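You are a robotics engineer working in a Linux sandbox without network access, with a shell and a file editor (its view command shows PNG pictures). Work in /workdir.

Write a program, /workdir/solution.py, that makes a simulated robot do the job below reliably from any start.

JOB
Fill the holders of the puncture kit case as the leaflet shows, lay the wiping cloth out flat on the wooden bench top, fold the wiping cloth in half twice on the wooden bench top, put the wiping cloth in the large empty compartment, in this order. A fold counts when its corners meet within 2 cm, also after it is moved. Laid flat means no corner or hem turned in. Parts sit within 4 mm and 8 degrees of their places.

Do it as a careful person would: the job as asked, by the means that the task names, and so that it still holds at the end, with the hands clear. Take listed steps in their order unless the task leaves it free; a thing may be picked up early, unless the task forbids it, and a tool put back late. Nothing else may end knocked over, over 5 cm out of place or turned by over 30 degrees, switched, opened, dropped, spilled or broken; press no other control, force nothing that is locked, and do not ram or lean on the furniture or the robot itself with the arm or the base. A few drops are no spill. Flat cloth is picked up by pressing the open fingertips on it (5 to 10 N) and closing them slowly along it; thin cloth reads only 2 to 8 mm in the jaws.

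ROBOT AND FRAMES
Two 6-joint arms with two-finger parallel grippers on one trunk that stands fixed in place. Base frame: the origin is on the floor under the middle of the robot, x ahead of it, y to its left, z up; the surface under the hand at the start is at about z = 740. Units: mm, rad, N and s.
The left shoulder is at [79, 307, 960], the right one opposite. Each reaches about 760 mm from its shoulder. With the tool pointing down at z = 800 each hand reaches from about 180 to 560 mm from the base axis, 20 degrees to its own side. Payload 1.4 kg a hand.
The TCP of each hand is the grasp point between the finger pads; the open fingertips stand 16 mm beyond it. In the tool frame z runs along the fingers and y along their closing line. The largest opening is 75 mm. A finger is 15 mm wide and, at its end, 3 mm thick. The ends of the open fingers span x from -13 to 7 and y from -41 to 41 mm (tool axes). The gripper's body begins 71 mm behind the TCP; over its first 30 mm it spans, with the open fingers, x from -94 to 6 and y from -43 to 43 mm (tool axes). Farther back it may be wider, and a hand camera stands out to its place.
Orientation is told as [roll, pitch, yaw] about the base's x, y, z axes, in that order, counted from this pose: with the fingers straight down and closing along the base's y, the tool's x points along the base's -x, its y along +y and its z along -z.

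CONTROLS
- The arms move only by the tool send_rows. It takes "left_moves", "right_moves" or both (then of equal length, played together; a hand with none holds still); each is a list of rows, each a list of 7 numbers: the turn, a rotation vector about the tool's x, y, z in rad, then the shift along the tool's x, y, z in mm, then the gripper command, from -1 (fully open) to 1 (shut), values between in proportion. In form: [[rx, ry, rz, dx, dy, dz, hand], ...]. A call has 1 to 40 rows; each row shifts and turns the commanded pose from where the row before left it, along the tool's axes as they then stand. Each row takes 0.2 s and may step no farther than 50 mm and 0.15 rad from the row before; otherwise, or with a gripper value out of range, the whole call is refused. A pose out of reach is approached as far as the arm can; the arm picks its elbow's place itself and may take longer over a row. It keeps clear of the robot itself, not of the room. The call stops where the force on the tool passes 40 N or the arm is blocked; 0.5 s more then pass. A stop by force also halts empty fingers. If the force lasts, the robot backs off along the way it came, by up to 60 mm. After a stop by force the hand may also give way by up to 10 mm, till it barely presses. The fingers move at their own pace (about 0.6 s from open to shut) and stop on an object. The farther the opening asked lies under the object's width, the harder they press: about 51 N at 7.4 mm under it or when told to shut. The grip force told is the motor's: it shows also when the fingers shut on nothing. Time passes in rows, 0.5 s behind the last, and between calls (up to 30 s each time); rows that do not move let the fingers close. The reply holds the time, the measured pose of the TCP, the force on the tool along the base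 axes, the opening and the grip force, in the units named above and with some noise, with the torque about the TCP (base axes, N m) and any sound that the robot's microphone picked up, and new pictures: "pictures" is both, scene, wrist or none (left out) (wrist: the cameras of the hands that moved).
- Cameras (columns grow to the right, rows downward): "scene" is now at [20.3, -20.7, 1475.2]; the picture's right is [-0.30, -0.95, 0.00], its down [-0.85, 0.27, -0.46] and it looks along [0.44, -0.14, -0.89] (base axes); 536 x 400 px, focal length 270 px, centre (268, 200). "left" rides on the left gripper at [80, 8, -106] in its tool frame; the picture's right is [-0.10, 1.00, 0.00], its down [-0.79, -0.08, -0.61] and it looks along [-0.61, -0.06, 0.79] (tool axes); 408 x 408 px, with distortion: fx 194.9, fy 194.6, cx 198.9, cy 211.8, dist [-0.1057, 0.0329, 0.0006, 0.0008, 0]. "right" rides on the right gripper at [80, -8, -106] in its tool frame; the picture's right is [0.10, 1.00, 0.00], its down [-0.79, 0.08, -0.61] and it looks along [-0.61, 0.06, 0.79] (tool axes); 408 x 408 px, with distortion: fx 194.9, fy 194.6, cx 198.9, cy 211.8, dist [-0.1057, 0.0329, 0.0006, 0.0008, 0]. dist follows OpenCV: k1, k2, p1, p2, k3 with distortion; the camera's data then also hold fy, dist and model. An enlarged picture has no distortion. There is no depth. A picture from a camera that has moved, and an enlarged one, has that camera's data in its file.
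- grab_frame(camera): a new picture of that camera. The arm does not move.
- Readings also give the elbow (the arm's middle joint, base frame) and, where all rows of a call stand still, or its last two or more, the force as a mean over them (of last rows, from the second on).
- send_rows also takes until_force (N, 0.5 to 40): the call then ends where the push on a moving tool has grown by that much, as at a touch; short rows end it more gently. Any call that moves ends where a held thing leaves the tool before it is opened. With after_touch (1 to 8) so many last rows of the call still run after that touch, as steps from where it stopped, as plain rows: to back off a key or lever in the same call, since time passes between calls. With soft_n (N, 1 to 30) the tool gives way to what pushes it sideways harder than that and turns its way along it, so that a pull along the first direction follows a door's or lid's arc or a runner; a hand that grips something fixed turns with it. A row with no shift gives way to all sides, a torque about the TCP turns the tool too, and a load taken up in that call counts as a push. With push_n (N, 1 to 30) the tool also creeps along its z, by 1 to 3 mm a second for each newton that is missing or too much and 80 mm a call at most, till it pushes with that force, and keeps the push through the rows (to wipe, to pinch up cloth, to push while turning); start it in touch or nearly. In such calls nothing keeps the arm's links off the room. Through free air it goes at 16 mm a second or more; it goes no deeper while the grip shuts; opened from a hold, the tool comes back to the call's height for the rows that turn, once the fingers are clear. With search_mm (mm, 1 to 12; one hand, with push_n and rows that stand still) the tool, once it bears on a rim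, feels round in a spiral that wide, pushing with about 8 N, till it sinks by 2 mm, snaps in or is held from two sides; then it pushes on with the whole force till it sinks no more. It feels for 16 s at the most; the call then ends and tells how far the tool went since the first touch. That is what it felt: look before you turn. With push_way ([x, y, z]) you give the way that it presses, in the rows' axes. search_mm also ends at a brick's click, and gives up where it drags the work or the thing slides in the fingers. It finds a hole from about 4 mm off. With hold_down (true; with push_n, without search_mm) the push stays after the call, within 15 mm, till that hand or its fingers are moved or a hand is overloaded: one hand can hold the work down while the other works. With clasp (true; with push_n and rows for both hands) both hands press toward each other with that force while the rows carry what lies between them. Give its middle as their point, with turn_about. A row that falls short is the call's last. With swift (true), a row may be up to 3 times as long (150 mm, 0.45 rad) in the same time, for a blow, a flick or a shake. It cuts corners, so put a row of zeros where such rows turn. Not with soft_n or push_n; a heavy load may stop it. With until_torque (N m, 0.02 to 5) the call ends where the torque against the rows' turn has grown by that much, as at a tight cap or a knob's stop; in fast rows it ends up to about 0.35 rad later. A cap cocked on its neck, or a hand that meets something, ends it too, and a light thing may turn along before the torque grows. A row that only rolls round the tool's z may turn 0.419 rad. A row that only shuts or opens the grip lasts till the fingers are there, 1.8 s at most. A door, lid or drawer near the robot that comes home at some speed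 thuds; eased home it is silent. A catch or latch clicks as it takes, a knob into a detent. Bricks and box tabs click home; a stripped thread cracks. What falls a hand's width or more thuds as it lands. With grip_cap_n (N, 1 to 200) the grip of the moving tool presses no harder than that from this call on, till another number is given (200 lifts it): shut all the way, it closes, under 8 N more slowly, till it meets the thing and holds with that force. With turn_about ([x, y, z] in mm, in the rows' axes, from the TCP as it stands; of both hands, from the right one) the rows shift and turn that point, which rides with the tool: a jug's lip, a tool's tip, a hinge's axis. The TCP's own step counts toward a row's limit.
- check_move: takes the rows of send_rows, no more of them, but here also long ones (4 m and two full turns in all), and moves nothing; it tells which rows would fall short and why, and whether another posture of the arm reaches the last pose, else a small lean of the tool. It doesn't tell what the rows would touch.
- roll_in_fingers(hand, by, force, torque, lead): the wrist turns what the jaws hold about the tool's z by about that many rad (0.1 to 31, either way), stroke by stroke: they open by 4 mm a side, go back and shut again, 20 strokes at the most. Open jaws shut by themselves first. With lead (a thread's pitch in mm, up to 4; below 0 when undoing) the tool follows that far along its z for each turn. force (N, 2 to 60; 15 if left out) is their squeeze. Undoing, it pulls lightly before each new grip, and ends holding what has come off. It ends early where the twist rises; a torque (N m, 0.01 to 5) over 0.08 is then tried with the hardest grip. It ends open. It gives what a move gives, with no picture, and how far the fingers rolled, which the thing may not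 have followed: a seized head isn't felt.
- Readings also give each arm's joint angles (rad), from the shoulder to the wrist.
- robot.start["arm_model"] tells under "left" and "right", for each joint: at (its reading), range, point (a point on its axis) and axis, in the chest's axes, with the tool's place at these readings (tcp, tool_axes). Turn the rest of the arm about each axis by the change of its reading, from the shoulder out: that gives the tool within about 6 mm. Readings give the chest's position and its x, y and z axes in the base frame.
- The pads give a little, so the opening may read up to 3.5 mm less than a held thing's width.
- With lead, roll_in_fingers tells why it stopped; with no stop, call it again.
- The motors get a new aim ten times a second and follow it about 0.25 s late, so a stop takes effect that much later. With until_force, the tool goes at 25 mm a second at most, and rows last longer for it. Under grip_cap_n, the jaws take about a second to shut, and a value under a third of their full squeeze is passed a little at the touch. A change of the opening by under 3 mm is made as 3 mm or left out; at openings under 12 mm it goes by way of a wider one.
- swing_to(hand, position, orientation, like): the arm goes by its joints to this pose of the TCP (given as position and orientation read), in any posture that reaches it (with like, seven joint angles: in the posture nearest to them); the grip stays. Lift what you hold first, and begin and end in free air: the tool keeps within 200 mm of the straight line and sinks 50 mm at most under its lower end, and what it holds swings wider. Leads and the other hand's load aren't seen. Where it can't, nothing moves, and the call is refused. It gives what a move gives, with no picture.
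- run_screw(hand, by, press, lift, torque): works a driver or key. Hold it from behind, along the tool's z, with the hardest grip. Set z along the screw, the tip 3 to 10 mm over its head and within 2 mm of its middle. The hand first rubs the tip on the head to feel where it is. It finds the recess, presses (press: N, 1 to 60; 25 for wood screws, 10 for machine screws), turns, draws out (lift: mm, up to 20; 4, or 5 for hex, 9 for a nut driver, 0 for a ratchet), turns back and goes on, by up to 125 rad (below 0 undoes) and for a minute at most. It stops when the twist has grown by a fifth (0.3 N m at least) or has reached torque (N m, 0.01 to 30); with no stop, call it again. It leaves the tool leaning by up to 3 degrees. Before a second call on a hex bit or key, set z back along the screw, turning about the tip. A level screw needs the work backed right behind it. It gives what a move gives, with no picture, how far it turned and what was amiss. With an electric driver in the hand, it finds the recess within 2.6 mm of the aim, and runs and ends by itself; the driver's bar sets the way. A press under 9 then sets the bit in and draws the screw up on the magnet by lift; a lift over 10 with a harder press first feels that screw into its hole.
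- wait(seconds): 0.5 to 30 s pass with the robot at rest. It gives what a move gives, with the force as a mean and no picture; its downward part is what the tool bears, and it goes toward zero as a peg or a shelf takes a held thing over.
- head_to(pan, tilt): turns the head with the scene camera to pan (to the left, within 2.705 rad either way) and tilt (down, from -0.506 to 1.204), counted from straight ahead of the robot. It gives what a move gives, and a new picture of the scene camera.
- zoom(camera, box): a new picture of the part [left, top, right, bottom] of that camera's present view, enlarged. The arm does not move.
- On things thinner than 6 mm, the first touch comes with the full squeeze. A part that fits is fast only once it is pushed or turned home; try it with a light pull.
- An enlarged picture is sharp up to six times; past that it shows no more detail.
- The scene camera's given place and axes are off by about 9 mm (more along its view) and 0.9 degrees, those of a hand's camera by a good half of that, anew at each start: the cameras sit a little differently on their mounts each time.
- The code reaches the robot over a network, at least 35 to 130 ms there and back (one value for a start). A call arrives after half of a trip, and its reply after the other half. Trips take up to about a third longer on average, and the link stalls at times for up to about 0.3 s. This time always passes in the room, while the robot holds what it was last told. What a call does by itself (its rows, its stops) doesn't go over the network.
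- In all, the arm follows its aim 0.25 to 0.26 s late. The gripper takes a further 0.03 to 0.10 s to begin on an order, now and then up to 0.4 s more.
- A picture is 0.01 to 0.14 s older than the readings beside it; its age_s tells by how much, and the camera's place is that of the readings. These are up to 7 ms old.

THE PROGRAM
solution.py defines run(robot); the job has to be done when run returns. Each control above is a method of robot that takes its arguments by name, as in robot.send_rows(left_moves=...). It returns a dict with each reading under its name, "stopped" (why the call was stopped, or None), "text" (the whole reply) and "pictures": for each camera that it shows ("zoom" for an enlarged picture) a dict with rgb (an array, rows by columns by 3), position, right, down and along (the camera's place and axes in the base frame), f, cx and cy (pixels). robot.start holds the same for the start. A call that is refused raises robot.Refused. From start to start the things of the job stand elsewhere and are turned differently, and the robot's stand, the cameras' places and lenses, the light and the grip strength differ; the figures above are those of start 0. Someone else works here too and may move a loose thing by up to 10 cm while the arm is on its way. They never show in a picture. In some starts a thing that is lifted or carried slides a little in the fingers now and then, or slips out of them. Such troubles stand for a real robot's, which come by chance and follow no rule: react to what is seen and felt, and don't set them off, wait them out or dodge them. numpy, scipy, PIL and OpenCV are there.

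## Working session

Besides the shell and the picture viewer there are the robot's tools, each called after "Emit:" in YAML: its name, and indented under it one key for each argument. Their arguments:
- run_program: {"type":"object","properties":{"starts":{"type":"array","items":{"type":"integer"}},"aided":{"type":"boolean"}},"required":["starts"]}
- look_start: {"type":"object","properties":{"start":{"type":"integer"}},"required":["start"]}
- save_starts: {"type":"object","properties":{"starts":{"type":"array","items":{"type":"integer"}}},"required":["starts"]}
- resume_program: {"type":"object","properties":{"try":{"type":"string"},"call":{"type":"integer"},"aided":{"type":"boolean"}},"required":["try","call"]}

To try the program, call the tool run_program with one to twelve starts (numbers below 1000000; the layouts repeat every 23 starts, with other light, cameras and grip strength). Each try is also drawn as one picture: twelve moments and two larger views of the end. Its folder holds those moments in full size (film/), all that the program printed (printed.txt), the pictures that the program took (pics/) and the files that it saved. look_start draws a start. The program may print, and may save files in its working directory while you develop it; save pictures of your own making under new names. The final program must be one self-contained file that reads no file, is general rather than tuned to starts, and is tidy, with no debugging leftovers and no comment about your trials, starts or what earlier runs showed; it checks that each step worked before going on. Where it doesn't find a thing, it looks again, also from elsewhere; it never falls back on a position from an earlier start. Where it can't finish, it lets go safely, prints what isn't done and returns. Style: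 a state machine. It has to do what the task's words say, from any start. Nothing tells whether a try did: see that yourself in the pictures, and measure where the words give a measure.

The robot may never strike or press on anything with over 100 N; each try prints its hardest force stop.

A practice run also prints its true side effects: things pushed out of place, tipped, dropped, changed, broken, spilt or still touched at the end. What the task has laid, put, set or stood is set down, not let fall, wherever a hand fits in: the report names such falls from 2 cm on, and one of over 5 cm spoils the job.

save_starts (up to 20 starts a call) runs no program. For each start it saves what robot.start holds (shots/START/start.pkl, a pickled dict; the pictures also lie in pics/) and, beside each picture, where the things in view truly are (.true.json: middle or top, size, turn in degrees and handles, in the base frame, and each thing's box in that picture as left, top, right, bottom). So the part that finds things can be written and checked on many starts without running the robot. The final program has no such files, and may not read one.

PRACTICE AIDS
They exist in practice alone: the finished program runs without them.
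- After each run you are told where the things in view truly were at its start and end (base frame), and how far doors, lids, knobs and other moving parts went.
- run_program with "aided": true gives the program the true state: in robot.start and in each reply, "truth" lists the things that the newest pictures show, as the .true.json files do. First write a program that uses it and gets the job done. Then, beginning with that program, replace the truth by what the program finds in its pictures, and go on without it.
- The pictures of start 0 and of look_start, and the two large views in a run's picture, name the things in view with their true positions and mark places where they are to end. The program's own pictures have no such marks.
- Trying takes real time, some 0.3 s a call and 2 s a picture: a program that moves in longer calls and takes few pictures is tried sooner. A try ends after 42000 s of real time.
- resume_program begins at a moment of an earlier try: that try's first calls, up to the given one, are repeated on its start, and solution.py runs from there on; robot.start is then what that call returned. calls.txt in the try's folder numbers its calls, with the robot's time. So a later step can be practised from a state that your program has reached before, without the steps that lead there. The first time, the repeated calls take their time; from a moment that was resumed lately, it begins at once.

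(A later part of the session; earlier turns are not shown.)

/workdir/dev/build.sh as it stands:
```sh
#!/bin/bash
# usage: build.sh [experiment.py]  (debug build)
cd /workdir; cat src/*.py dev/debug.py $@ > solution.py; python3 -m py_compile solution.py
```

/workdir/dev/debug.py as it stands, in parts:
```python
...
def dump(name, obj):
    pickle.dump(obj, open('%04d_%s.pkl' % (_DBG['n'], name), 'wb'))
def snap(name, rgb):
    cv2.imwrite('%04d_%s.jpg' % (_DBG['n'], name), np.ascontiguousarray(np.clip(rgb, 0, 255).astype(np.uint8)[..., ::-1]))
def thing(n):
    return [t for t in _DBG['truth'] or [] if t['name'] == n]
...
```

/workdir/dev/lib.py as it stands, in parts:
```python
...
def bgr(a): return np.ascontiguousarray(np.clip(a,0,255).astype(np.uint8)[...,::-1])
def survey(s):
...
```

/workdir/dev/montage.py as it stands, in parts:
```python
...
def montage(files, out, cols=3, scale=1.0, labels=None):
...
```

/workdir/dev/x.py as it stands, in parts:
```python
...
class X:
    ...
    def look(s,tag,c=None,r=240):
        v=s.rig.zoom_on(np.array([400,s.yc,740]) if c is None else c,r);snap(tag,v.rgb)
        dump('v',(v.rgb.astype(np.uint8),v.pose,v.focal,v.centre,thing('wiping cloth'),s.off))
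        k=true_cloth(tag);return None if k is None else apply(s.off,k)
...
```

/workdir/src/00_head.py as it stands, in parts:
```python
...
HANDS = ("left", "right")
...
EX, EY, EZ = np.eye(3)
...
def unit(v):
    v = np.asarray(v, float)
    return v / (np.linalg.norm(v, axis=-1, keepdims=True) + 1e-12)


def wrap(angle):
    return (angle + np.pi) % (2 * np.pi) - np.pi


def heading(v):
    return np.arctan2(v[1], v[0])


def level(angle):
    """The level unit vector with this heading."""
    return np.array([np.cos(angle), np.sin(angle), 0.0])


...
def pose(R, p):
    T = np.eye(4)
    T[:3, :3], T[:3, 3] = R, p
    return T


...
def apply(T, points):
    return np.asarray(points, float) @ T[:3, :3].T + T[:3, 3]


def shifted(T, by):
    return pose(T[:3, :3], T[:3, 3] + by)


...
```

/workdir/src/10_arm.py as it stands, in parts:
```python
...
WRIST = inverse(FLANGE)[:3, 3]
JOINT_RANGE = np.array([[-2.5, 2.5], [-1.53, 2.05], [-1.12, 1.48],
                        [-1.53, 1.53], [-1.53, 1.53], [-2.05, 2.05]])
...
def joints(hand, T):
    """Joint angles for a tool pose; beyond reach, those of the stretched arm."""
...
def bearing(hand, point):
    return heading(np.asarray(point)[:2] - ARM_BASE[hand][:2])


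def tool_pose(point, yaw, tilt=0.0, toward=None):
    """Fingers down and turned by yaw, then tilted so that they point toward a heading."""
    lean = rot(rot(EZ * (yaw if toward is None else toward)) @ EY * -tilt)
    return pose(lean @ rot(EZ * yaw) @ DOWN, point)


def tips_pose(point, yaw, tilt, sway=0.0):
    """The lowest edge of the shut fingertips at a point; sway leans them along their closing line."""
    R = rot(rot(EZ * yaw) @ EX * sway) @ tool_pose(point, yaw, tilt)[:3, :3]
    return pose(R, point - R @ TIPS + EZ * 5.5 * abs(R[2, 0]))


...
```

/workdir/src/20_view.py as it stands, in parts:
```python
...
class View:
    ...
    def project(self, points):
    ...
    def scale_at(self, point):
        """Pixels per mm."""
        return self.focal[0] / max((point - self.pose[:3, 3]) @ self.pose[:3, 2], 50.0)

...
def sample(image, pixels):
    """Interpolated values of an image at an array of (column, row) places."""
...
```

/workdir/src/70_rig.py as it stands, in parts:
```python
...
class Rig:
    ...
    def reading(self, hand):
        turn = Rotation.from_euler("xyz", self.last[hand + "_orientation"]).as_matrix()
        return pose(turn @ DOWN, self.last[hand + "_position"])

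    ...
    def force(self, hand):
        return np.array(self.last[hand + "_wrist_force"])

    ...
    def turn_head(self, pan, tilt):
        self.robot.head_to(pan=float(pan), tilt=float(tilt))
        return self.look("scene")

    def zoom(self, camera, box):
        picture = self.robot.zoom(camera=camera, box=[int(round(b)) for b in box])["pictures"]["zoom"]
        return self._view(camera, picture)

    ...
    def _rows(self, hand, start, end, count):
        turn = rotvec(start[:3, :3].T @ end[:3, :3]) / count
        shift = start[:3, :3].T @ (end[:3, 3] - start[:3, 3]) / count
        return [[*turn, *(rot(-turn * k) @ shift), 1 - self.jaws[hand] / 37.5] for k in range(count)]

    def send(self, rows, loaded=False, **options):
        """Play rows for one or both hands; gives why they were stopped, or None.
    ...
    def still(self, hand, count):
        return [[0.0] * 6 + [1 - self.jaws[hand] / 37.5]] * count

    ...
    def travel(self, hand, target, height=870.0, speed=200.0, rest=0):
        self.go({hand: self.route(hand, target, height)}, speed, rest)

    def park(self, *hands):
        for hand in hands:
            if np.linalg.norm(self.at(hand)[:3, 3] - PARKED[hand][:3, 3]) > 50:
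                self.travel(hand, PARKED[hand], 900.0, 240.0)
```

```bash
cd /workdir && cat src/30_case.py src/35_board.py src/80_job.py
```

```text
# ----------------------------------------------------------------------------- the case
# Its frame lies on the bench under its middle, with x toward the large compartment.

CASE_HALF = np.array([195.0, 100.0])
CASE_FLOOR, CASE_HEIGHT = 4.0, 22.0
DIVIDER_X, SLOT_X, RING_X, COMPARTMENT_X = -2.0, -66.3, -158.1, 95.5
# y, half width, half length, wall height
SLOTS = [(69, 10.1, 53.0, 6.5), (23, 10.1, 53.0, 6.5), (-23, 11.4, 44.0, 9.7), (-69, 11.4, 44.0, 9.7)]
RINGS = [(61, 23.25), (-9, 16.5), (-68, 13.5)]  # y, inner radius
WALL, RING_HEIGHT, FINGER_GAP = 3.8, 6.6, 16.0


def case_shell():
    rings = []
    for inset, z in ((3, 3), (1.3, 5), (0, 10), (0, 20), (0.8, 21.6)):
        corner = circle(12 - inset, z) @ rot(EZ * 0.001).T
        rings.append(corner + np.sign(corner) * [*(CASE_HALF - 12), 0])
    return np.concatenate(rings)


def case_walls():
    """Points on the upright faces inside the case: x, y, normal x, normal y, height."""
    rows = []

    def face(start, end, normal, height, count):
        rows.extend([*p, *normal, height] for p in np.linspace(start, end, count))

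    for y, width, length, height in SLOTS:
        for end in (-1, 1):
            gap, inner, outer = (SLOT_X + end * d for d in (FINGER_GAP + 3, length, length + WALL))
            face((inner, y - 8), (inner, y + 8), (-end, 0), height, 6)
            face((outer, y - 11), (outer, y + 11), (end, 0), height, 8)
            for side in (-1, 1):
                near, far = y + side * width, y + side * (width + WALL)
                face((gap, near), (inner - 3 * end, near), (0, -side), height, 9)
                face((gap, far), (inner, far), (0, side), height, 10)
    for y, radius in RINGS:
        for out in circle(1, 0, 40)[:, :2]:
            rows.append([*((RING_X, y) + out * radius), *-out, RING_HEIGHT])
            rows.append([*((RING_X, y) + out * (radius + WALL)), *out, RING_HEIGHT])
    for end in (-1, 1):
        x = DIVIDER_X + end * WALL / 2
        face((x, -88), (x, 88), (end, 0), 17.1, 40)
    return np.array(rows, float)


CASE_SHELL, CASE_WALLS = case_shell(), case_walls()


def shell_edges(view, T, reach):
    """The case's outline: blue inside, wood outside."""
    points, pixels, normals = outline(view, T, CASE_SHELL, 5.0)
    keep = view.shows(pixels) & view.faces(apply(T, points))
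    points, pixels, normals = points[keep], pixels[keep], normals[keep]
    offsets = np.arange(-reach - 1, reach + 1.5)
    blue = np.clip(view.blueness, -0.12, 0.12)
    inside, outside = (profiles(blue, pixels, normals, offsets + d) for d in (-2, 2))
    found, height = peaks(np.minimum(inside, -outside) + 0.3 * (inside - outside), offsets)
    return Edges(view, points, normals, pixels + normals * found[:, None], (height > 0.05) * 0.2)


def wall_edges(view, T, reach):
    """The walls inside the case: dark bands between their lit tops and the floor."""
    foot = np.c_[CASE_WALLS[:, :2], np.full(len(CASE_WALLS), CASE_FLOOR)]
    top = foot + EZ * CASE_WALLS[:, 4:]
    facing = np.c_[CASE_WALLS[:, 2:4], np.zeros(len(top))]
    at_top, at_foot, along = (view.project(apply(T, p)) for p in (top, foot, top + np.cross(EZ, facing)))
    normals = unit(along - at_top) @ [[0, -1], [1, 0]]
    width = ((at_foot - at_top) * normals).sum(1)
    normals, width = normals * np.sign(width)[:, None], np.abs(width)
    eye = apply(inverse(T), view.pose[:3, 3])
    keep = ((((eye - top) * facing).sum(1) > 0) & (width > 0.5) & view.faces(apply(T, top))
            & view.shows(at_top) & view.shows(at_foot))
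    top, foot, normals, width = top[keep], foot[keep], normals[keep], width[keep, None]
    middle = (at_top + at_foot)[keep] / 2

    offsets = np.arange(-reach - 1, reach + 1.2, 0.5)
    half = np.maximum(width / 2, 1.3)
    above, upper, lower, below = (profiles(view.light, middle, normals, offsets + d)
                                  for d in (-half - 1, 1 - half, half - 1, half + 1))
    found, height = peaks(above - upper + np.clip(7.5 - width, 0.3, 1) * (below - lower), offsets)
    beside = found[:, None] + np.c_[-half - 2, half + 2]
    contrast = height / (profiles(view.light, middle, normals, beside).mean(1) + 0.02)
    contrast *= (profiles(view.blueness, middle, normals, beside) > 0.03).all(1)
    points = np.where(width > 6.5, top, (top + foot) / 2)
    seen = view.project(apply(T, points)) + normals * found[:, None]
    return Edges(view, points, normals, seen, np.clip((contrast - 0.09) / 0.3, 0, 1))


def fit_case(view, guess, rough=()):
    """The case's pose in a view, its information, and the share of its walls that were found."""
    T, loose = guess, spread_info(0.1, 30)
    for reach in rough:
        T, _ = solve_pose(T, [shell_edges(view, T, reach)], guess, loose / 10, reach / 2)
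    for reach in (6, 4, 3, 2, 2):
        edges = [wall_edges(view, T, reach), shell_edges(view, T, reach)]
        T, info = solve_pose(T, edges, guess, loose, reach / 3)
    good, sought = agreement(T, edges[:1], 1.0)
    return T, info, good / max(sought, 80)


def fit_case_widely(view, guess, turn):
    """As fit_case, when the camera may be turned by that much from where it is thought to be."""
    best = None
    for about in ((0, 0), (1, 0), (-1, 0), (0, 1), (0, -1), (1, 1), (1, -1), (-1, 1), (-1, -1)):
        start = stepped(view.pose, np.r_[about, 0, 0, 0, 0] * turn) @ inverse(view.pose) @ guess
        for rough in ((), (30, 30, 20, 20, 12, 8, 6)):
            fit = fit_case(view, start, rough)
            if best is None or fit[2] > best[2]:
                best = fit
            if best[2] > 0.85:
                return fit_case(view, best[0])
    return fit_case(view, best[0])


def spot_case(view):
    """The rough pose of a blue rectangle of the case's size, either way round, or None."""
    pitch = 5.0
    grid = level_grid((500, -100), 750, pitch, BENCH_Z + 15)
    pixels = view.project(grid)
    blue = np.clip((sample(view.blueness, pixels) - 0.05) / 0.1, -1, 1) * view.shows(pixels)
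    blue[grid[..., 0] < 60] = 0
    patch = level_grid((0, 0), 250, pitch, 0)
    best, found = 0.45, None
    for yaw in np.radians(np.arange(-90, 90, 2)):
        beyond = (np.abs(patch @ rot(EZ * yaw))[..., :2] - CASE_HALF).max(-1)
        kernel = (2.0 * (beyond < 0) - (beyond < 25)).astype(np.float32)
        score = cv2.filter2D(blue.astype(np.float32), -1, kernel, borderType=cv2.BORDER_CONSTANT)
        if score.max() > best * np.abs(kernel).sum():
            best = score.max() / np.abs(kernel).sum()
            found = pose(rot(EZ * yaw), [*grid.reshape(-1, 3)[score.argmax(), :2], BENCH_Z])
    return found



# ----------------------------------------------------------------------------- the parts board

BOARD_HALF, BOARD_TOP = np.array([125.0, 95.0]), BENCH_Z + 9


def rectangle(half):
    return np.array([[1, 1, 0], [-1, 1, 0], [-1, -1, 0], [1, -1, 0]]) * [*half, 0]


def hues(rgb):
    """How much red outweighs green, and green blue."""
    red, green, blue = np.moveaxis(np.log(rgb + 4), -1, 0)
    return red - green, green - blue


def is_wood(rgb):
    redness, warmth = hues(rgb)
    return (warmth > 0.1) & (warmth < 0.6) & (redness > -0.03) & (redness < 0.1 + 0.8 * warmth)


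def match(image, usable, kernel):
    """At each place, the mean agreement of an image's usable part with a kernel."""
    kernel = (kernel / np.abs(kernel).sum()).astype(np.float32)
    total, weight = (cv2.filter2D(a.astype(np.float32), -1, k, borderType=cv2.BORDER_CONSTANT)
                     for a, k in ((image * usable, kernel), (usable, np.abs(kernel))))
    return total / np.maximum(weight, 0.45)


def spot_board(view, near):
    """The pose of a rectangle of the board's size that is paler than the wood around it, or None."""
    pitch = 2.5
    grid = level_grid(near, 300, pitch, BOARD_TOP)
    pixels = view.project(grid)
    rgb = sample(view.smooth, pixels)
    usable = ndimage.binary_erosion(is_wood(rgb) & view.shows(pixels), iterations=2)
    shade = np.log(rgb[..., 1] + 4)
    slopes = [ndimage.gaussian_filter(shade, 1.0, order=o) for o in ((1, 0), (0, 1))]
    pale = np.clip((shade - np.percentile(shade[usable], [25, 90]).mean()) / 0.1, -1, 1)
    patch = level_grid((0, 0), 190, pitch, 0)
    best, found = 1.7, None
    for yaw in np.radians(np.arange(-90, 90, 2.5)):
        R = rot(EZ * yaw)
        local = (patch @ R)[..., :2]
        beyond = np.abs(local) - BOARD_HALF
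        terms = [(pale, 2.0 * (beyond.max(-1) < 0) - (beyond.max(-1) < 25))]
        for axis in (0, 1):
            side = np.clip(1 - np.abs(beyond[..., axis]) / pitch, 0, 1) * (beyond[..., 1 - axis] < 0)
            rise = np.clip((slopes[0] * R[0, axis] + slopes[1] * R[1, axis]) / 0.04, -1, 1)
            terms.append((rise, -side * np.sign(local[..., axis])))
        score = sum(match(image, usable, kernel) for image, kernel in terms)
        if score.max() > best:
            best, found = score.max(), pose(R, grid.reshape(-1, 3)[score.argmax()])
    trace("board", best, found if found is None else found[:3, 3], level=2)
    return found

# ----------------------------------------------------------------------------- the job

HEAD_POSES = ((0.0, 1.1), (-0.4, 1.0), (0.4, 1.0))


class Bench:
    """Finds the case with the scene camera and calibrates the arms on it."""

    def __init__(self, rig):
        self.rig, self.calibration = rig, rig.calibration

    def find_case(self):
        """Search the bench for the case and measure its pose anew."""
        for pan, tilt in HEAD_POSES:
            rough = spot_case(self.rig.turn_head(pan, tilt))
            if rough is None:
                continue
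            view = self.rig.zoom_on(apply(rough, CASE_SHELL), 25)
            fits = [fit_case(view, stepped(rough, [0, 0, flip, 0, 0, 0]), (20, 12, 8, 6)) for flip in (0, np.pi)]
            T, info, share = fit_case_widely(view, max(fits, key=lambda fit: fit[2])[0], 0.01)
            trace("find_case", [f[2] for f in fits], share)
            if share > 0.45:
                self.calibration.move_case(T)
                if self.calibration.see_case("scene", view, T, info):
                    return
        raise Setback("the case was not found")

    def sight_case(self, camera, view, turn=0.02):
        """Fit the case in a view and learn from it; gives its pose there, or None."""
        T, info, share = fit_case_widely(view, self.calibration.case(), turn)
        ok = share > 0.5 and self.calibration.see_case(camera, view, T, info)
        trace("sight", camera, share, self.calibration.surprise, step_between(self.calibration.case(), T) * [57, 57, 57, 1, 1, 1])
        return T if ok else None

    def calibrate(self, hand):
        """Look at the case from poses spread over the hand's work space."""
        rig, views, learnt = self.rig, [], 0
        rig.jaws[hand] = 75.0
        for target in self._viewpoints(hand):
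            rig.travel(hand, target, 850.0, 240.0, rest=1)
            views.append(rig.look(hand))
            learnt += self.sight_case(hand, views[-1], 0.08) is not None
        tips = find_fingertips(views, self.calibration.mounts[hand], rig.width(hand))
        trace("mount before", self.calibration.state[Calibration.ARM[hand]][12:18])
        if learnt < 4 or tips is None or not self.calibration.see_fingertips(hand, views[0], tips, rig.width(hand)):
            raise Setback(f"the {hand} arm could not be calibrated")
        trace("mount after", self.calibration.state[Calibration.ARM[hand]], self.calibration.surprise)

    def _viewpoints(self, hand, x=SLOT_X):
        holders = apply(self.calibration.case(), [x, 0, 0])
        toward = bearing(hand, holders)
        wishes = [(0.0, 0.0, 930, 30), (0.9, 0.0, 880, 60), (1.5, 0.3, 860, 20), (0.3, 0.45, 870, 150),
                  (0.0, -0.2, 850, -40), (-0.7, 0.1, 870, 110), (-1.4, 0.25, 870, 40)]
        for roll, tilt, z, back in wishes:
            for retreat in np.arange(0, 1.01, 0.05):
                yaw = toward + roll * (1 - 0.8 * retreat)
                point = holders - rot(EZ * yaw) @ EX * back - rot(EZ * toward) @ EX * 300 * retreat
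                T = tool_pose([max(point[0], 270), point[1], z], yaw, tilt + 0.5 * retreat, toward)
                if reach_margin(hand, T) > 0.05:
                    yield T
                    break

    def slide_case(self, goal):
        """Push the case over the bench by a side wall, until its middle is at a place."""
        rig, hand = self.rig, "right"
        for _ in range(4):
            case = self.calibration.case()
            way = at_height(goal, BENCH_Z) - case[:3, 3]
            if np.linalg.norm(way) < 20:
                return
            grip = self._wall_grip(hand, case, way)
            rig.jaws[hand] = 18.0
            rig.travel(hand, shifted(grip, EZ * 45), 850.0, rest=1)
            seen = self.sight_case(hand, rig.look(hand))
            if seen is None:
                self.refind_case(hand)
                continue
            grip = seen @ inverse(case) @ grip
            rig.go({hand: [grip]}, 70)
            rig.set_jaws(hand, 0.0, grip_cap_n=200)
            start = rig.at(hand)
            rig.move({hand: [shifted(grip, way + unit(way) * 8)]}, 80, loaded=True)
            trace("slid", rig.width(hand), rig.force(hand))
            moved = rig.at(hand)[:3, 3] - start[:3, 3]
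            rig.work_jaws(hand, 18.0, rig.at(hand))
            self.calibration.move_case(shifted(case, moved))
            self.refind_case(hand)
        raise Setback("the case did not slide into place")

    def _wall_grip(self, hand, case, way):
        yaw = heading(case[:3, 0] * np.sign(case[0, 0]))
        for tilt in np.arange(0.0, 0.72, 0.06):
            for side in (-1, 1):
                grip = tool_pose(apply(case, [-22, 98 * side, 23]), yaw, tilt)
                if min(self.rig.margin(hand, shifted(grip, d), 15) for d in (EZ * 45, way)) > 0.12:
                    return grip
        raise Setback("the case is out of reach")

    def refind_case(self, hand):
        """Measure the case's pose from above with a hand, or else search for it."""
        self.rig.travel(hand, next(self._viewpoints(hand, 0)), 850.0, rest=1)
        if self.sight_case(hand, self.rig.look(hand), 0.06) is None:
            self.rig.park(*HANDS)
            self.find_case()
```

```bash
cd /workdir && cat dev/debug.py dev/x.py dev/e6.py dev/lib.py dev/c.sh dev/tops.py dev/embed.py dev/corners.py; cat tmp/v.py
```

```text
import pickle, time, json
np.set_printoptions(precision=2, suppress=True, linewidth=200, legacy='1.25')
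_T0 = time.time()
_DBG = {'n': 0, 'clock': 0, 'truth': None, 'pics': 0}
def trace(*a, level=1):
    print(('  ~' if level == 2 else '') + '[%d %.0fs]' % (_DBG['n'], _DBG['clock']), *[round(float(x), 2) if isinstance(x, (float, np.floating)) else x for x in a])
def dump(name, obj):
    pickle.dump(obj, open('%04d_%s.pkl' % (_DBG['n'], name), 'wb'))
def snap(name, rgb):
    cv2.imwrite('%04d_%s.jpg' % (_DBG['n'], name), np.ascontiguousarray(np.clip(rgb, 0, 255).astype(np.uint8)[..., ::-1]))
def thing(n):
    return [t for t in _DBG['truth'] or [] if t['name'] == n]
def true_cloth(tag=''):
    c = thing('wiping cloth')
    if c:
        trace('TRUE cloth', tag, np.array(c[0]['own_corners']).astype(int).tolist(), c[0]['lies_open'], c[0]['top_z'], {k: v for k, v in c[0].items() if k not in ('name', 'centre', 'corners', 'own_corners', 'lies_open', 'top_z')} or '')
        return np.array(c[0]['own_corners'])
class Spy:
    def __init__(s, robot):
        s._r = robot; s.start = robot.start; s.Refused = robot.Refused; _DBG['truth'] = robot.start.get('truth')
    def __getattr__(s, k):
        f = getattr(s._r, k)
        def g(**a):
            r = f(**a); _DBG['n'] += 1; _DBG['clock'] = r.get('clock', _DBG['clock'])
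            if r.get('truth'):
                new = {t['name'] for t in r['truth']}
                _DBG['truth'] = r['truth'] + [t for t in _DBG['truth'] or [] if t['name'] not in new]
            odd = {q: str(v)[:200] for q, v in r.items() if not (q.startswith(('left_', 'right_', 'chest', 'head pan')) or 'joints allow' in q or 'so far' in q or q in ('text', 'clock', 'truth', 'pictures', 'arm_model') or v is None)}
            if odd and k not in ('check_move', 'zoom', 'grab_frame', 'head_to'): trace('NOTE', k, odd.get('stopped', odd))
            return r
        return g
V={}
def _tc():
    c=thing('wiping cloth')
    return apply(_DBG.get('off',np.eye(4)),c[0]['own_corners']) if c else None
def true_near(p):
    k=_tc()
    return '' if k is None else (k-p)[np.linalg.norm(k-p,axis=1).argmin()].astype(int)
def trace_cloth(m):
    k=_tc();c=thing('wiping cloth')
    trace('CLOTH',m.area//1000,'u',round(m.unevenness,1),'' if k is None else '%.2f top %d '%(c[0]['lies_open'],c[0]['top_z']-740)+('|'.join('%d %d %d'%tuple(p) for p in k-[0,0,740]) if m.area>66000 or V.get('fold') else ''))
    snap('top',m.rgb[::-1,::-1][110:-110,110:-110])
    v=m.view;dump('v',(v.rgb.astype(np.uint8),v.pose,v.focal,v.centre,c,_DBG.get('off')))
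def trace_map(m,p):
    im=m.rgb.copy();q=(p-m.grid[0,0]).astype(int);cv2.circle(im,(int(q[1]),int(q[0])),3,(0,255,0),1);snap('map',im[::-1,::-1])
def trace_hand(rig,h):
    if V.get('pics'): snap('hand',rig.zoom(h,[120,140,280,300]).rgb)
def trace_hang(rig):
    if _tc() is None: return
    rig.robot.grab_frame(camera='right')
    trace('HELD',[(h,rig.width(h),true_near(apply(rig.at(h),TIPS)).tolist()) for h in HANDS if rig.jaws[h]==0])
# experiment helpers (aided)
class X:
    def __init__(s,robot,state=None):
        s.robot=Spy(robot)
        if state: s.robot.start=s.robot.wait(seconds=0.5)
        s.rig=Rig(s.robot);s.b=Bench(s.rig);s.cal=s.rig.calibration
        if state:
            s.cal.__dict__.update(state['cal']);s.off=state['off'];s.yc=state['yc'];s.rig.jaws=state['jaws'];_DBG['n']+=state['n']
    def save(s,tag):
        dump(tag,dict(cal=s.cal.__dict__,off=s.off,yc=s.yc,jaws=s.rig.jaws,n=_DBG['n'],clock=_DBG['clock'],pos=s.rig.last['left_position']))
    def setup(s):
        rig,b,cal=s.rig,s.b,s.cal
        rig.park(*HANDS);b.find_case()
        b.sight_case('scene',rig.zoom_on(apply(cal.case(),[-90,0,0]),110))
        for h in HANDS: b.calibrate(h);rig.park(h)
        C=cal.case();t=thing('puncture kit case')[0]
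        s.off=C@inverse(pose(rot(EZ*np.radians(t['yaw']+90)),[*t['centre'][:2],740]))
        bd=thing('puncture parts board')[0]['centre']
        s.yc=min(0,bd[1]-110-180)
        h='right';sg=np.sign(C[1,1]);p=apply(C,[-22,-98*sg,23]);yaw=heading(C[:3,0]*sg)
        for tl in np.arange(0.0,0.8,0.05):
            T=tool_pose(p,yaw,tl)
            if min(rig.margin(h,shifted(T,EZ*30)),rig.margin(h,shifted(T,-EY*440)))>0.15: break
        rig.jaws[h]=14;rig.travel(h,shifted(T,EZ*30));rig.go({h:[T]},60);rig.set_jaws(h,0);trace('wall',rig.width(h))
        d=EY*(s.yc-380-C[1,3]-abs(C[1,0])*150)
        rig.go({h:[shifted(T,d)]},80,loaded=True);trace('wall',rig.width(h),rig.force(h));rig.set_jaws(h,14);rig.park(h)
        b.find_case();trace('slid',d,cal.case()[:3,3]-C[:3,3],np.degrees(heading(cal.case()[:3,0])-heading(C[:3,0])))
    def look(s,tag,c=None,r=240):
        v=s.rig.zoom_on(np.array([400,s.yc,740]) if c is None else c,r);snap(tag,v.rgb)
        dump('v',(v.rgb.astype(np.uint8),v.pose,v.focal,v.centre,thing('wiping cloth'),s.off))
        k=true_cloth(tag);return None if k is None else apply(s.off,k)
    def lean(s,h,p,yaw,least=0.0,up=40):
        for tl in np.arange(least,1.1,0.05):
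            T=tool_pose(p,yaw,tl)
            if min(s.rig.margin(h,T),s.rig.margin(h,shifted(T,EZ*up)))>0.04: break
        return shifted(T,p-apply(T,[1.5,0,16])+EZ*5.5*abs(np.sin(tl)))
    def pinch(s,h,p,yaw,opening=36,least=0.0,push=7,lift=15,pic=True):
        rig=s.rig;T=s.lean(h,np.array([p[0],p[1],741.]),yaw,least)
        rig.jaws[h]=opening;rig.travel(h,shifted(T,EZ*40),800);rig.go({h:[shifted(T,EZ*6)]},80)
        rows=rig.still(h,5)+[[0.]*6+[1-w/37.5] for w in np.linspace(opening,0,9)[1:]]
        rig.jaws[h]=0;st=rig.send({h:rows},push_n=push,push_way=[float(x) for x in -T[2,:3]])
        trace('pinch',h,st,rig.width(h),rig.at(h)[:3,3]-T[:3,3],rig.force(h))
        rig.go({h:[shifted(T,EZ*lift)]},60);trace(' lifted',rig.width(h))
        if pic: snap('hand',rig.zoom(h,[130,150,270,290]).rgb)
        return T
def run(robot):
    try: main(robot)
    except Exception as e:
        import traceback;print('CRASH',repr(e),[(f.name,f.lineno) for f in traceback.extract_tb(e.__traceback__)])
    finally: print(' '*2500)
def main(robot):
    st=saved(robot) if 'saved' in globals() else None
    x=X(robot,st);rig,b,cal=x.rig,x.b,x.cal
    V.update(VARIANT(robot));trace('V',V)
    if not st:
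        rig.park(*HANDS);b.find_case()
        b.sight_case('scene',rig.zoom_on(apply(cal.case(),[-90,0,0]),110))
        for h in HANDS: b.calibrate(h);rig.park(h)
        t=thing('puncture kit case')[0]
        x.off=cal.case()@inverse(pose(rot(EZ*np.radians(t['yaw']+90)),[*t['centre'][:2],740]))
    _DBG['off']=x.off;rig.look('scene');t=thing('puncture parts board')[0]
    w=ClothWork(rig,x.off@pose(rot(EZ*np.radians(t['yaw']+90)),t['centre']));x.yc=w.y
    if not st: b.slide_case([400,w.y-380-abs(cal.case()[1,0])*150])
    stage=V.get('stage',0)
    if stage<1:
      for k in range(V.get('tries',5)):
        x.save('s0')
        try:
            if w.spread(): break
        except Setback as e:
            trace('SETBACK',e)
            for h in HANDS:
                if w.hands.holds(h): w.hands.let_go(h,at_height(apply(rig.at(h),TIPS),746),-EX)
      else: return
    V['fold']=1
    if stage<2: x.save('s1');w.fold_once();rig.park(*HANDS)
    if stage<3: x.save('s2');w.fold_twice();rig.park(*HANDS)
    x.save('s3');w.stow();b.refind_case('right');v=rig.look('right');trace_cloth(ClothMap(v,apply(cal.case(),[95,0,0])))
import glob,sys,pickle,json
sys.path.insert(0,'/workdir/dev')
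from montage import montage
for _f in sorted(glob.glob('/workdir/src/*.py'))+['/workdir/dev/debug.py']: exec(compile(open(_f).read(),_f,'exec'))
def loadview(f):
    rgb,P,fo,ce,*rest=pickle.load(open(f,'rb'))
    v=View(dict(rgb=rgb,f=fo[0],fy=fo[1],cx=ce[0]+.5,cy=ce[1]+.5,right=P[:3,0],down=P[:3,1],along=P[:3,2],position=P[:3,3]))
    return v,rest
def truths(s):
    T={}
    for f in sorted(glob.glob(f'/workdir/shots/{s}/pics/*.true.json')):
        d=json.load(open(f)); d=d if isinstance(d,list) else d.get('things',d)
        for t in d: T[(t['name'],tuple(t.get('centre',[0])))]=t
    return list(T.values())
def bgr(a): return np.ascontiguousarray(np.clip(a,0,255).astype(np.uint8)[...,::-1])
def survey(s):
    d=glob.glob(f'/workdir/runs/02[12]_start{s}')[0];S={}
    def ld(f):
        v,(e,c)=loadview(f);v.clear=c.astype(np.float32);return v,e
    S['scene'],(tr,S['off'],S['case'])=ld(glob.glob(d+'/*_scene.pkl')[0]);S['truth']=tr
    for k in ('heap','board'): S[k]=ld(glob.glob(d+f'/*_{k}.pkl')[0])[0]
    S['parts']=[ld(f) for f in sorted(glob.glob(d+'/*_part.pkl'))]
    S['get']=lambda n:[t for t in tr if t['name']==n]
    return S
#!/bin/bash
cd /workdir; for d in "$@"; do echo "== $d"; grep "${G:-CLOTH\|SETBACK\|CRASH\|NOTE\|] V}" $d/printed.txt | sed 's/^\[\([0-9]*\) [0-9]*s\]/\1/; s/CLOTH //' | uniq -f1 | cut -c1-${W:-150}; done
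import sys,glob,cv2,os
sys.path.insert(0,'/workdir/dev');from montage import montage
# tops.py pattern size cols dirs...
pat,size,cols=sys.argv[1],int(sys.argv[2]),int(sys.argv[3]);fs=[]
if os.path.exists('/workdir/tmp/m.png'): os.remove('/workdir/tmp/m.png')
for d in sys.argv[4:]: fs+=sorted(sum([glob.glob(f'{d}/{p}.jpg') for p in pat.split(',')],[]))
def fit(i): k=size/max(i.shape[:2]);return cv2.resize(i,None,fx=k,fy=k,interpolation=cv2.INTER_AREA if k<1 else cv2.INTER_CUBIC)
montage([fit(cv2.imread(f)) for f in fs],'/workdir/tmp/m.png',cols,1,[f.split('start')[1][:-4] for f in fs])
import sys,pickle,base64
S=[pickle.load(open(f,'rb')) for f in sys.argv[1:]]
print("import base64\n_STATES=pickle.loads(base64.b64decode(%r))"%base64.b64encode(pickle.dumps(S)))
print("def saved(robot):\n    if robot.start['clock']<1: return None\n    return min(_STATES,key=lambda s:abs(s['clock']-robot.start['clock']))")
exec(open('/workdir/dev/lib.py').read())
ims=[];L=[]
for f in sys.argv[2:]:
    v,(t,off)=loadview(f);k=apply(off,t[0]['own_corners'])
    for i in map(int,sys.argv[1]):
        g=level_grid(k[i]+unit(k.mean(0)-k[i])*22,44,0.5,742);ims.append(bgr(sample(v.rgb,v.project(g)))[::-1,::-1].copy());L.append(f.split('start')[1][:-6]+' z%d'%(k[i,2]-740))
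montage(ims,'/workdir/tmp/m.png',8,1,L)
def VARIANT(r):
    t=thing('wiping cloth')[0]['centre'];n={620:0,610:1,566:3,573:4,622:7,710:13,601:11,653:14}.get(int(t[0]))
    return dict(tries=4,**(dict(z0=18,z1=15) if n in(0,3,7,11) else dict(z0=5,z1=6,stroke=45)))
```

View /workdir/start0/pics/000_scene.png

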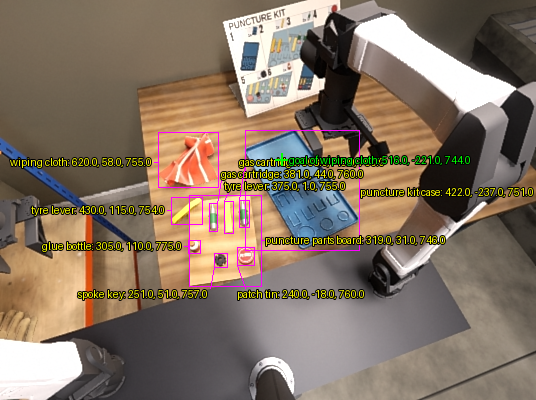

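```bash
cd /workdir && cat dev/montage.py && cat > tmp/a.py <<'E'
exec(open('/workdir/dev/lib.py').read())
ims=[];L=[]
for s in (23,32,35):
    S=survey(s)
    for v,t in S['parts']:
        im=bgr(v.rgb);k=200/max(im.shape[:2]);ims.append(cv2.resize(im,None,fx=k,fy=k,interpolation=cv2.INTER_AREA));L.append(f"{s}")
        if s!=35: print(s,t,v.rgb.shape,round(v.scale_at(np.array(t['centre'])),2))
montage(ims,'tmp/m.png',7,1,L)
print(S['board'].rgb.shape,S['board'].scale_at(np.array(t['centre'])))
E
python3 tmp/a.py
```

```text
import cv2, numpy as np, sys
def montage(files, out, cols=3, scale=1.0, labels=None):
    files=files or [np.zeros((20,20,3),np.uint8)]
    ims=[cv2.imread(f) if isinstance(f,str) else f for f in files]
    ims=[cv2.resize(i,None,fx=scale,fy=scale,interpolation=cv2.INTER_AREA if scale<1 else cv2.INTER_CUBIC) for i in ims]
    h=max(i.shape[0] for i in ims); w=max(i.shape[1] for i in ims)
    rows=(len(ims)+cols-1)//cols
    M=np.zeros((rows*h,cols*w,3),np.uint8)
    for k,i in enumerate(ims):
        if i.ndim==2: i=cv2.cvtColor(i,cv2.COLOR_GRAY2BGR)
        i=i.copy()
        lab=labels[k] if labels else (files[k][-28:] if isinstance(files[k],str) else str(k))
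        cv2.putText(i,str(lab),(3,14),0,0.45,(0,0,0),3);cv2.putText(i,str(lab),(3,14),0,0.45,(0,255,255),1)
        M[(k//cols)*h:(k//cols)*h+i.shape[0],(k%cols)*w:(k%cols)*w+i.shape[1]]=i
    cv2.imwrite(out,M)
if __name__=='__main__':
    montage(sys.argv[4:],sys.argv[1],int(sys.argv[2]),float(sys.argv[3]))
23 {'name': 'tyre lever', 'centre': [430.0, 115.0, 754.0], 'size': [18.0, 104.0, 12.0], 'yaw': -154.0, 'tilt': 10, 'foot_top_z': [740.0, 769.0]} (400, 536, 3) 2.69
23 {'name': 'tyre lever', 'centre': [375.0, 1.0, 755.0], 'size': [18.0, 104.0, 12.0], 'yaw': -99.0, 'tilt': 0, 'foot_top_z': [749.0, 761.0]} (400, 536, 3) 2.58
23 {'name': 'gas cartridge', 'centre': [381.0, 44.0, 760.0], 'size': [22.0, 86.0, 22.0], 'yaw': -99.0, 'tilt': 2, 'foot_top_z': [749.0, 771.0]} (400, 536, 3) 2.59
23 {'name': 'gas cartridge', 'centre': [368.0, -45.0, 760.0], 'size': [22.0, 86.0, 22.0], 'yaw': -99.0, 'tilt': 2, 'foot_top_z': [749.0, 771.0]} (400, 536, 3) 2.6
23 {'name': 'patch tin', 'centre': [240.0, -18.0, 760.0], 'size': [47.0, 47.0, 22.0], 'yaw': -99.0, 'tilt': 0, 'foot_top_z': [749.0, 771.0]} (400, 536, 3) 2.42
23 {'name': 'spoke key', 'centre': [251.0, 51.0, 757.0], 'size': [32.0, 32.0, 16.0], 'yaw': -99.0, 'tilt': 0, 'foot_top_z': [749.0, 765.0]} (400, 536, 3) 2.4
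23 {'name': 'glue bottle', 'centre': [305.0, 110.0, 775.0], 'size': [26.0, 26.0, 52.0], 'yaw': -87.0, 'tilt': 0, 'foot_top_z': [749.0, 801.0]} (400, 536, 3) 2.52
32 {'name': 'tyre lever', 'centre': [338.0, 110.0, 755.0], 'size': [18.0, 104.0, 12.0], 'yaw': -113.0, 'tilt': 0, 'foot_top_z': [749.0, 761.0]} (400, 536, 3) 2.56
32 {'name': 'tyre lever', 'centre': [380.0, 3.0, 755.0], 'size': [18.0, 104.0, 12.0], 'yaw': -90.0, 'tilt': 0, 'foot_top_z': [749.0, 761.0]} (400, 536, 3) 2.55
32 {'name': 'gas cartridge', 'centre': [520.0, 53.0, 751.0], 'size': [22.0, 86.0, 22.0], 'yaw': -37.0, 'tilt': 135, 'foot_top_z': [735.0, 767.0]} (400, 536, 3) 2.82
32 {'name': 'gas cartridge', 'centre': [355.0, -43.0, 760.0], 'size': [22.0, 86.0, 22.0], 'yaw': 90.0, 'tilt': 7, 'foot_top_z': [748.0, 772.0]} (400, 536, 3) 2.55
32 {'name': 'patch tin', 'centre': [266.0, -28.0, 760.0], 'size': [47.0, 47.0, 22.0], 'yaw': -91.0, 'tilt': 0, 'foot_top_z': [749.0, 771.0]} (400, 536, 3) 2.41
32 {'name': 'spoke key', 'centre': [451.0, -41.0, 755.0], 'size': [32.0, 32.0, 16.0], 'yaw': -16.0, 'tilt': 29, 'foot_top_z': [738.0, 771.0]} (400, 536, 3) 2.71
32 {'name': 'glue bottle', 'centre': [237.0, 167.0, 753.0], 'size': [26.0, 26.0, 52.0], 'yaw': 0.0, 'tilt': 90, 'foot_top_z': [735.0, 770.0]} (400, 536, 3) 2.38
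(400, 536, 3) 1.1052107412720835
```

View /workdir/tmp/m.png

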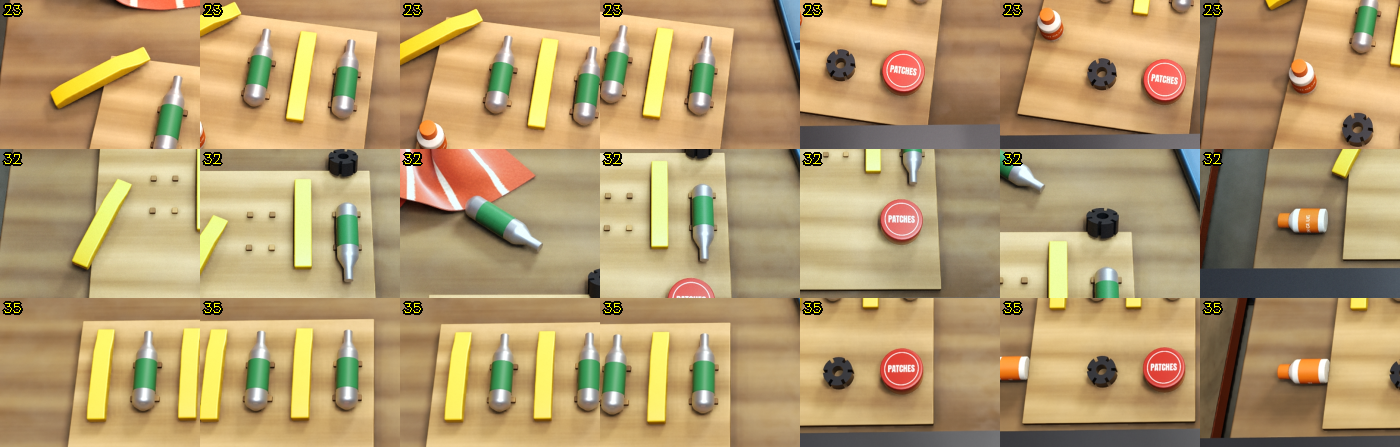

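```bash
cd /workdir && cat > tmp/a.py <<'E'
exec(open('/workdir/dev/lib.py').read())
ims=[];L=[]
def rect(v,c,ax,half=(62,28),p=0.2):
    # plane through axis, facing camera
    side=unit(np.cross(ax,v.pose[:3,3]-c))
    a,b=np.meshgrid(np.arange(-half[0],half[0],p),np.arange(-half[1],half[1],p))
    im=bgr(sample(v.rgb,v.project(c+a[...,None]*ax+b[...,None]*side)))
    for x in range(-60,61,10): cv2.line(im,(int((x+half[0])/p),im.shape[0]-(14 if x else 30)),(int((x+half[0])/p),im.shape[0]),(255,0,0),1)
    for y in range(-20,21,10): cv2.line(im,(0,int((y+half[1])/p)),(14 if y else 30,int((y+half[1])/p)),(255,0,0),1)
    return im
for s,i,up in ((23,2,0),(32,6,0),(23,6,1),(36,0,0)):
    S=survey(s);v,t=S['parts'][i];c=apply(S['off'],t['centre'])
    ax=EZ if up else level(np.radians(t['yaw']+90))
    ims.append(rect(v,c,ax));L.append(f"{s} {t['name']} tilt {t['tilt']}")
montage(ims,'tmp/m.png',2,1,L)
for s in range(23,46):
    S=survey(s);C=S['case']
    print(s-23,'case %d %d %d'%(C[0,3],C[1,3],np.degrees(heading(C[:3,0]))),'|',' '.join('%s%d,%d%s%s'%(t['name'].split()[1][0].upper(),t['centre'][0],t['centre'][1],'/%d'%(wrap(np.radians(t['yaw']+90))*57.3) if t['size'][1]>60 or t['tilt']>60 else '','^%d'%t['tilt'] if t['tilt']>8 else '') for v,t in S['parts']))
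E
python3 tmp/a.py
```

```text
0 case 416 -237 10 | L430,115/-64^10 L375,1/-9 C381,44/-9 C368,-45/-9 T240,-18 K251,51 B305,110
1 case 383 -130 -152 | L337,268/16 L330,153/0 C330,197/0 C330,107/0 T200,114 K200,184 B225,242
2 case 346 -54 0 | L395,105/0 L330,153/0 C330,197/0 C284,100/29^9 T349,258 K248,238 B182,129
3 case 407 29 -9 | L410,389/-5 L403,299/-5 C254,332/80^9 C399,253/-5 T306,260 K314,348 B325,407
4 case 400 91 1 | L377,389/-1 L375,299/-1 C295,396/-97^9 C374,252/-1 T244,263 K245,333 B247,392
5 case 439 -147 2 | L327,201/12 L369,103/-4 C371,147/-4 C366,57/-4 T254,51 K264,117 B227,219
6 case 467 -188 -15 | L475,170/-20^18 L439,48/1 C438,92/1 C484,-6/-15 T310,6 K308,76 B342,152
7 case 443 -90 -3 | L369,239/0 L370,149/0 C370,193/0 C370,103/0 T240,110 K240,180 B265,233
8 case 426 -38 11 | L362,328/165^21 L356,201/1 C355,245/1 C357,155/1 T227,160 K253,217 B225,289
9 case 393 -262 15 | L338,110/-23 L380,3/0 C520,53/53^135 C355,-43/-180 T266,-28 K451,-41^29 B237,167/90^90
10 case 346 -199 168 | L309,177/27^16 L321,52/-6 C326,95/-6 C316,6/-6 T188,27 K212,110 B182,177
11 case 451 -32 -9 | L367,325/56^12 L385,202/-3 C387,245/-3 C383,155/-3 T268,177 K289,240 B291,293
12 case 449 -155 17 | L380,193/0 L380,103/0 C380,147/0 C380,57/0 T250,64 K250,134 B257,246/-90^90
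13 case 469 -102 11 | L478,270/-131 L447,151/10 C439,194/10 C454,105/10 T352,98 K321,170 B317,236
14 case 475 -109 10 | L464,243/-4 L458,154/-4 C427,200/169^16 C455,108/-4 T362,126 K330,193 B318,270
15 case 515 -99 -13 | L374,264/-128^11 L443,142/-2 C387,181/-8 C442,96/-2 T312,108 K303,165 B297,261
16 case 443 -63 6 | L403,330/6^46 L404,203/3 C363,248/-12 C406,156/3 T306,145 K273,228 B270,287
17 case 410 -113 -1 | L371,211/30 L351,94/-1 C352,138/-1 C350,48/-1 T220,57 K221,127 B232,195
18 case 442 -237 -173 | L417,121/10^27 L401,-4/0 C401,40/0 C416,-50/1 T280,-66 K314,18 B291,154/91^90
19 case 409 -147 -12 | L398,185/1 L399,95/1 C398,139/1 C399,49/1 T279,52 K268,125 B298,195
20 case 342 -194 13 | L321,177/-112^9 L251,43/87 C320,98/2 C358,24/158 T193,10 K245,138 B196,158
21 case 347 -218 1 | L309,179/107^11 L309,54/-5 C313,97/-5 C338,3/-11^9 T177,26 K198,103 B225,152
22 case 450 52 -5 | L376,385/-1 L374,295/-1 C375,338/-1 C373,248/-1 T268,251 K236,325 B286,395
```

View /workdir/tmp/m.png

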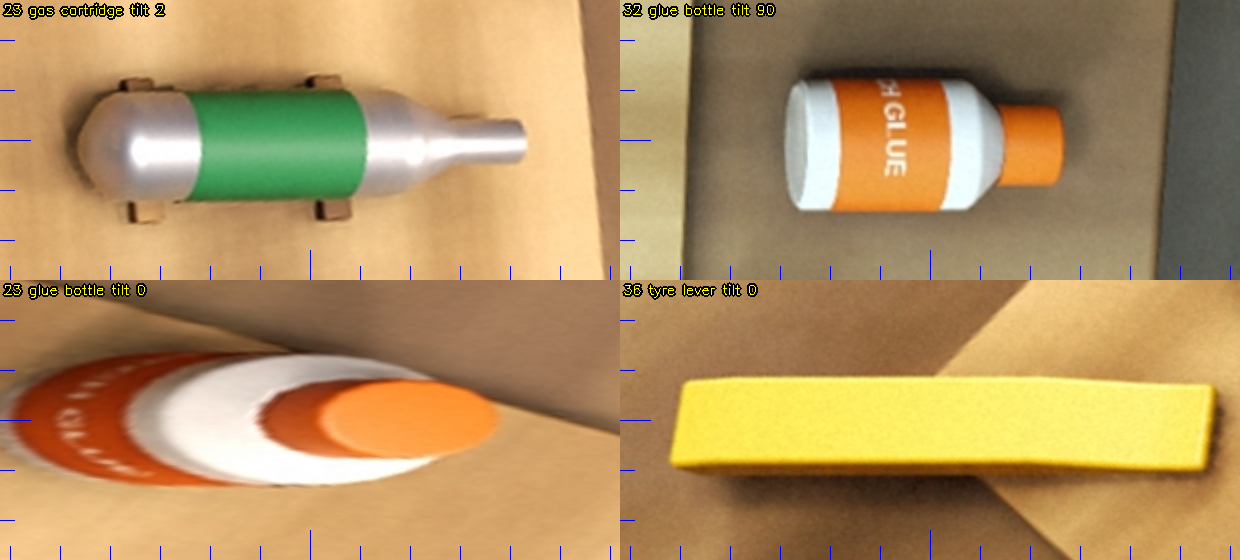

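```bash
cd /workdir && cat > dev/e8.py <<'E'
def main(robot):
    x=X(robot);rig,b,cal=x.rig,x.b,x.cal
    rig.park(*HANDS);h='left'
    rng=np.random.default_rng(int(robot.start['left_position'][0]))
    # friction
    log=[]
    for base in (tool_pose([380,0,860],0,0.1),tool_pose([350,200,860],0.8,0.0),tool_pose([420,-100,860],-0.3,0.45)):
        rig.travel(h,base);A=rig.aim[h].copy()
        for k in range(40):
            B=shifted(base,rng.normal(size=3)*(6 if k%8<3 else 2.5))
            rows=rig._rows(h,A,B,1)+rig.still(h,k%2)
            rig.send({h:rows},loaded=True);A=rig.aim[h].copy()
            log.append((joints(h,A),joints(h,rig.reading(h)),rig.force(h),rig.last['left_torque']))
    dump('fr',log)
    # pictures
    rig.park(h);rig.turn_head(0.1,1.1)
    for t in thing('tyre lever')[:1]+thing('patch tin')+thing('gas cartridge')[:1]:
        c=np.array(t['centre'])
        for yaw in (-1.57,):
            T=tool_pose([max(c[0],270),c[1]+20,830],yaw,0.4)
            try: rig.travel(h,T,rest=1)
            except Setback: continue
            v=rig.look(h);p=v.project(c);z=rig.zoom(h,np.clip(np.r_[p-105,p+105],0,408))
            dump('side',(z.rgb.astype(np.uint8),z.pose,z.focal,z.centre,t,None));snap('side',z.rgb)
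    # deck
    rig.travel(h,tool_pose([330,120,830],-0.5,0));log=[]
    while len(log)<260:
        T=tips_pose([rng.uniform(165,235),rng.uniform(0,330),752+rng.choice([0,0,30])],rng.uniform(-3.3,2),rng.uniform(-0.5,0.7),rng.choice([0,0,-0.3,0.3]))
        q=joints(h,T)
        if min((q-JOINT_RANGE[:,0]).min(),(JOINT_RANGE[:,1]-q).min())<0.1 or not 170<apply(T,WRIST)[0]<270: continue
        M=shifted(T,EX*110);q=joints(h,M)
        if min((q-JOINT_RANGE[:,0]).min(),(JOINT_RANGE[:,1]-q).min())<0.02: M=shifted(T,level(bearing(h,T[:3,3]))*70)
        r=x.robot.check_move(left_moves=[[float(a) for a in r] for r in rig._rows(h,rig.aim[h],M,1)+rig._rows(h,M,T,1)])
        log.append((T,M,r['text']))
    dump('deck',log)
E
dev/build.sh dev/x.py dev/e8.py
```

```text
(no output)
```

Emit:
run_program:
  starts: [7,12]
  aided: true

```text
start 7: the program ran to its end; ended at 145 s after 401 calls; force stops 0; side effects: none; picture: runs/027_start7/film.png
truly, at the start (base frame, mm): puncture kit case middle [450.0, -86.0, 751.0], turned -94.0 degrees; tyre lever middle [369.0, 239.0, 755.0], turned -90.0 degrees; tyre lever middle [370.0, 149.0, 755.0], turned -90.0 degrees; gas cartridge middle [370.0, 193.0, 760.0], turned -90.0 degrees; gas cartridge middle [370.0, 103.0, 760.0], turned -90.0 degrees; patch tin middle [240.0, 110.0, 760.0], turned -90.0 degrees; spoke key middle [240.0, 180.0, 757.0], turned -90.0 degrees; glue bottle middle [265.0, 233.0, 775.0], turned 167.0 degrees; wiping cloth middle [622.0, 235.0, 752.0], its own corners [[654.0, 244.0, 743.0], [671.0, 186.0, 741.0], [503.0, 199.0, 743.0], [598.0, 364.0, 742.0]], 33% lying open; wooden bench top top [590.0, -250.0, 740.0], turned -90.0 degrees; large empty compartment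 top [546.0, -92.0, 744.0], turned -94.0 degrees; puncture parts board middle [310.0, 171.0, 746.0], turned -90.0 degrees
truly, at the end (base frame, mm): puncture kit case middle [450.0, -86.0, 751.0], turned -94.0 degrees; tyre lever middle [369.0, 239.0, 755.0], turned -90.0 degrees; tyre lever middle [370.0, 149.0, 755.0], turned -90.0 degrees; gas cartridge middle [370.0, 193.0, 760.0], turned -90.0 degrees; gas cartridge middle [370.0, 103.0, 760.0], turned -90.0 degrees; patch tin middle [240.0, 110.0, 760.0], turned -90.0 degrees; spoke key middle [240.0, 180.0, 757.0], turned -90.0 degrees; glue bottle middle [265.0, 233.0, 775.0], turned 167.0 degrees; wiping cloth middle [622.0, 235.0, 752.0], its own corners [[654.0, 244.0, 743.0], [671.0, 186.0, 741.0], [503.0, 199.0, 743.0], [598.0, 364.0, 742.0]], 33% lying open; wooden bench top top [590.0, -250.0, 740.0], turned -90.0 degrees; large empty compartment top [546.0, -92.0, 744.0], turned -94.0 degrees; puncture parts board middle [310.0, 171.0, 746.0], turned -90.0 degrees

start 12: the program ran to its end; ended at 141 s after 401 calls; force stops 0; side effects: none; picture: runs/027_start12/film.png
truly, at the start (base frame, mm): puncture kit case middle [449.0, -153.0, 751.0], turned -73.0 degrees; tyre lever middle [380.0, 193.0, 755.0], turned -90.0 degrees; tyre lever middle [380.0, 103.0, 755.0], turned -90.0 degrees; gas cartridge middle [380.0, 147.0, 760.0], turned -90.0 degrees; gas cartridge middle [380.0, 57.0, 760.0], turned -90.0 degrees; patch tin middle [250.0, 64.0, 760.0], turned -90.0 degrees; spoke key middle [250.0, 134.0, 757.0], turned -90.0 degrees; glue bottle middle [257.0, 246.0, 753.0], turned 180.0 degrees; wiping cloth middle [610.0, 206.0, 755.0], its own corners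 [[632.0, 230.0, 741.0], [674.0, 159.0, 741.0], [527.0, 148.0, 743.0], [554.0, 328.0, 741.0]], 30% lying open; wooden bench top top [590.0, -300.0, 740.0], turned -90.0 degrees; large empty compartment top [541.0, -125.0, 744.0], turned -73.0 degrees; puncture parts board middle [320.0, 125.0, 746.0], turned -90.0 degrees
truly, at the end (base frame, mm): puncture kit case middle [449.0, -153.0, 751.0], turned -73.0 degrees; tyre lever middle [380.0, 193.0, 755.0], turned -90.0 degrees; tyre lever middle [380.0, 103.0, 755.0], turned -90.0 degrees; gas cartridge middle [380.0, 147.0, 760.0], turned -90.0 degrees; gas cartridge middle [380.0, 57.0, 760.0], turned -90.0 degrees; patch tin middle [250.0, 64.0, 760.0], turned -90.0 degrees; spoke key middle [250.0, 134.0, 757.0], turned -90.0 degrees; glue bottle middle [257.0, 246.0, 753.0], turned 180.0 degrees; wiping cloth middle [610.0, 206.0, 755.0], its own corners [[632.0, 230.0, 741.0], [674.0, 159.0, 741.0], [527.0, 148.0, 743.0], [554.0, 328.0, 741.0]], 30% lying open; wooden bench top top [590.0, -300.0, 740.0], turned -90.0 degrees; large empty compartment top [541.0, -125.0, 744.0], turned -73.0 degrees; puncture parts board middle [320.0, 125.0, 746.0], turned -90.0 degrees
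```

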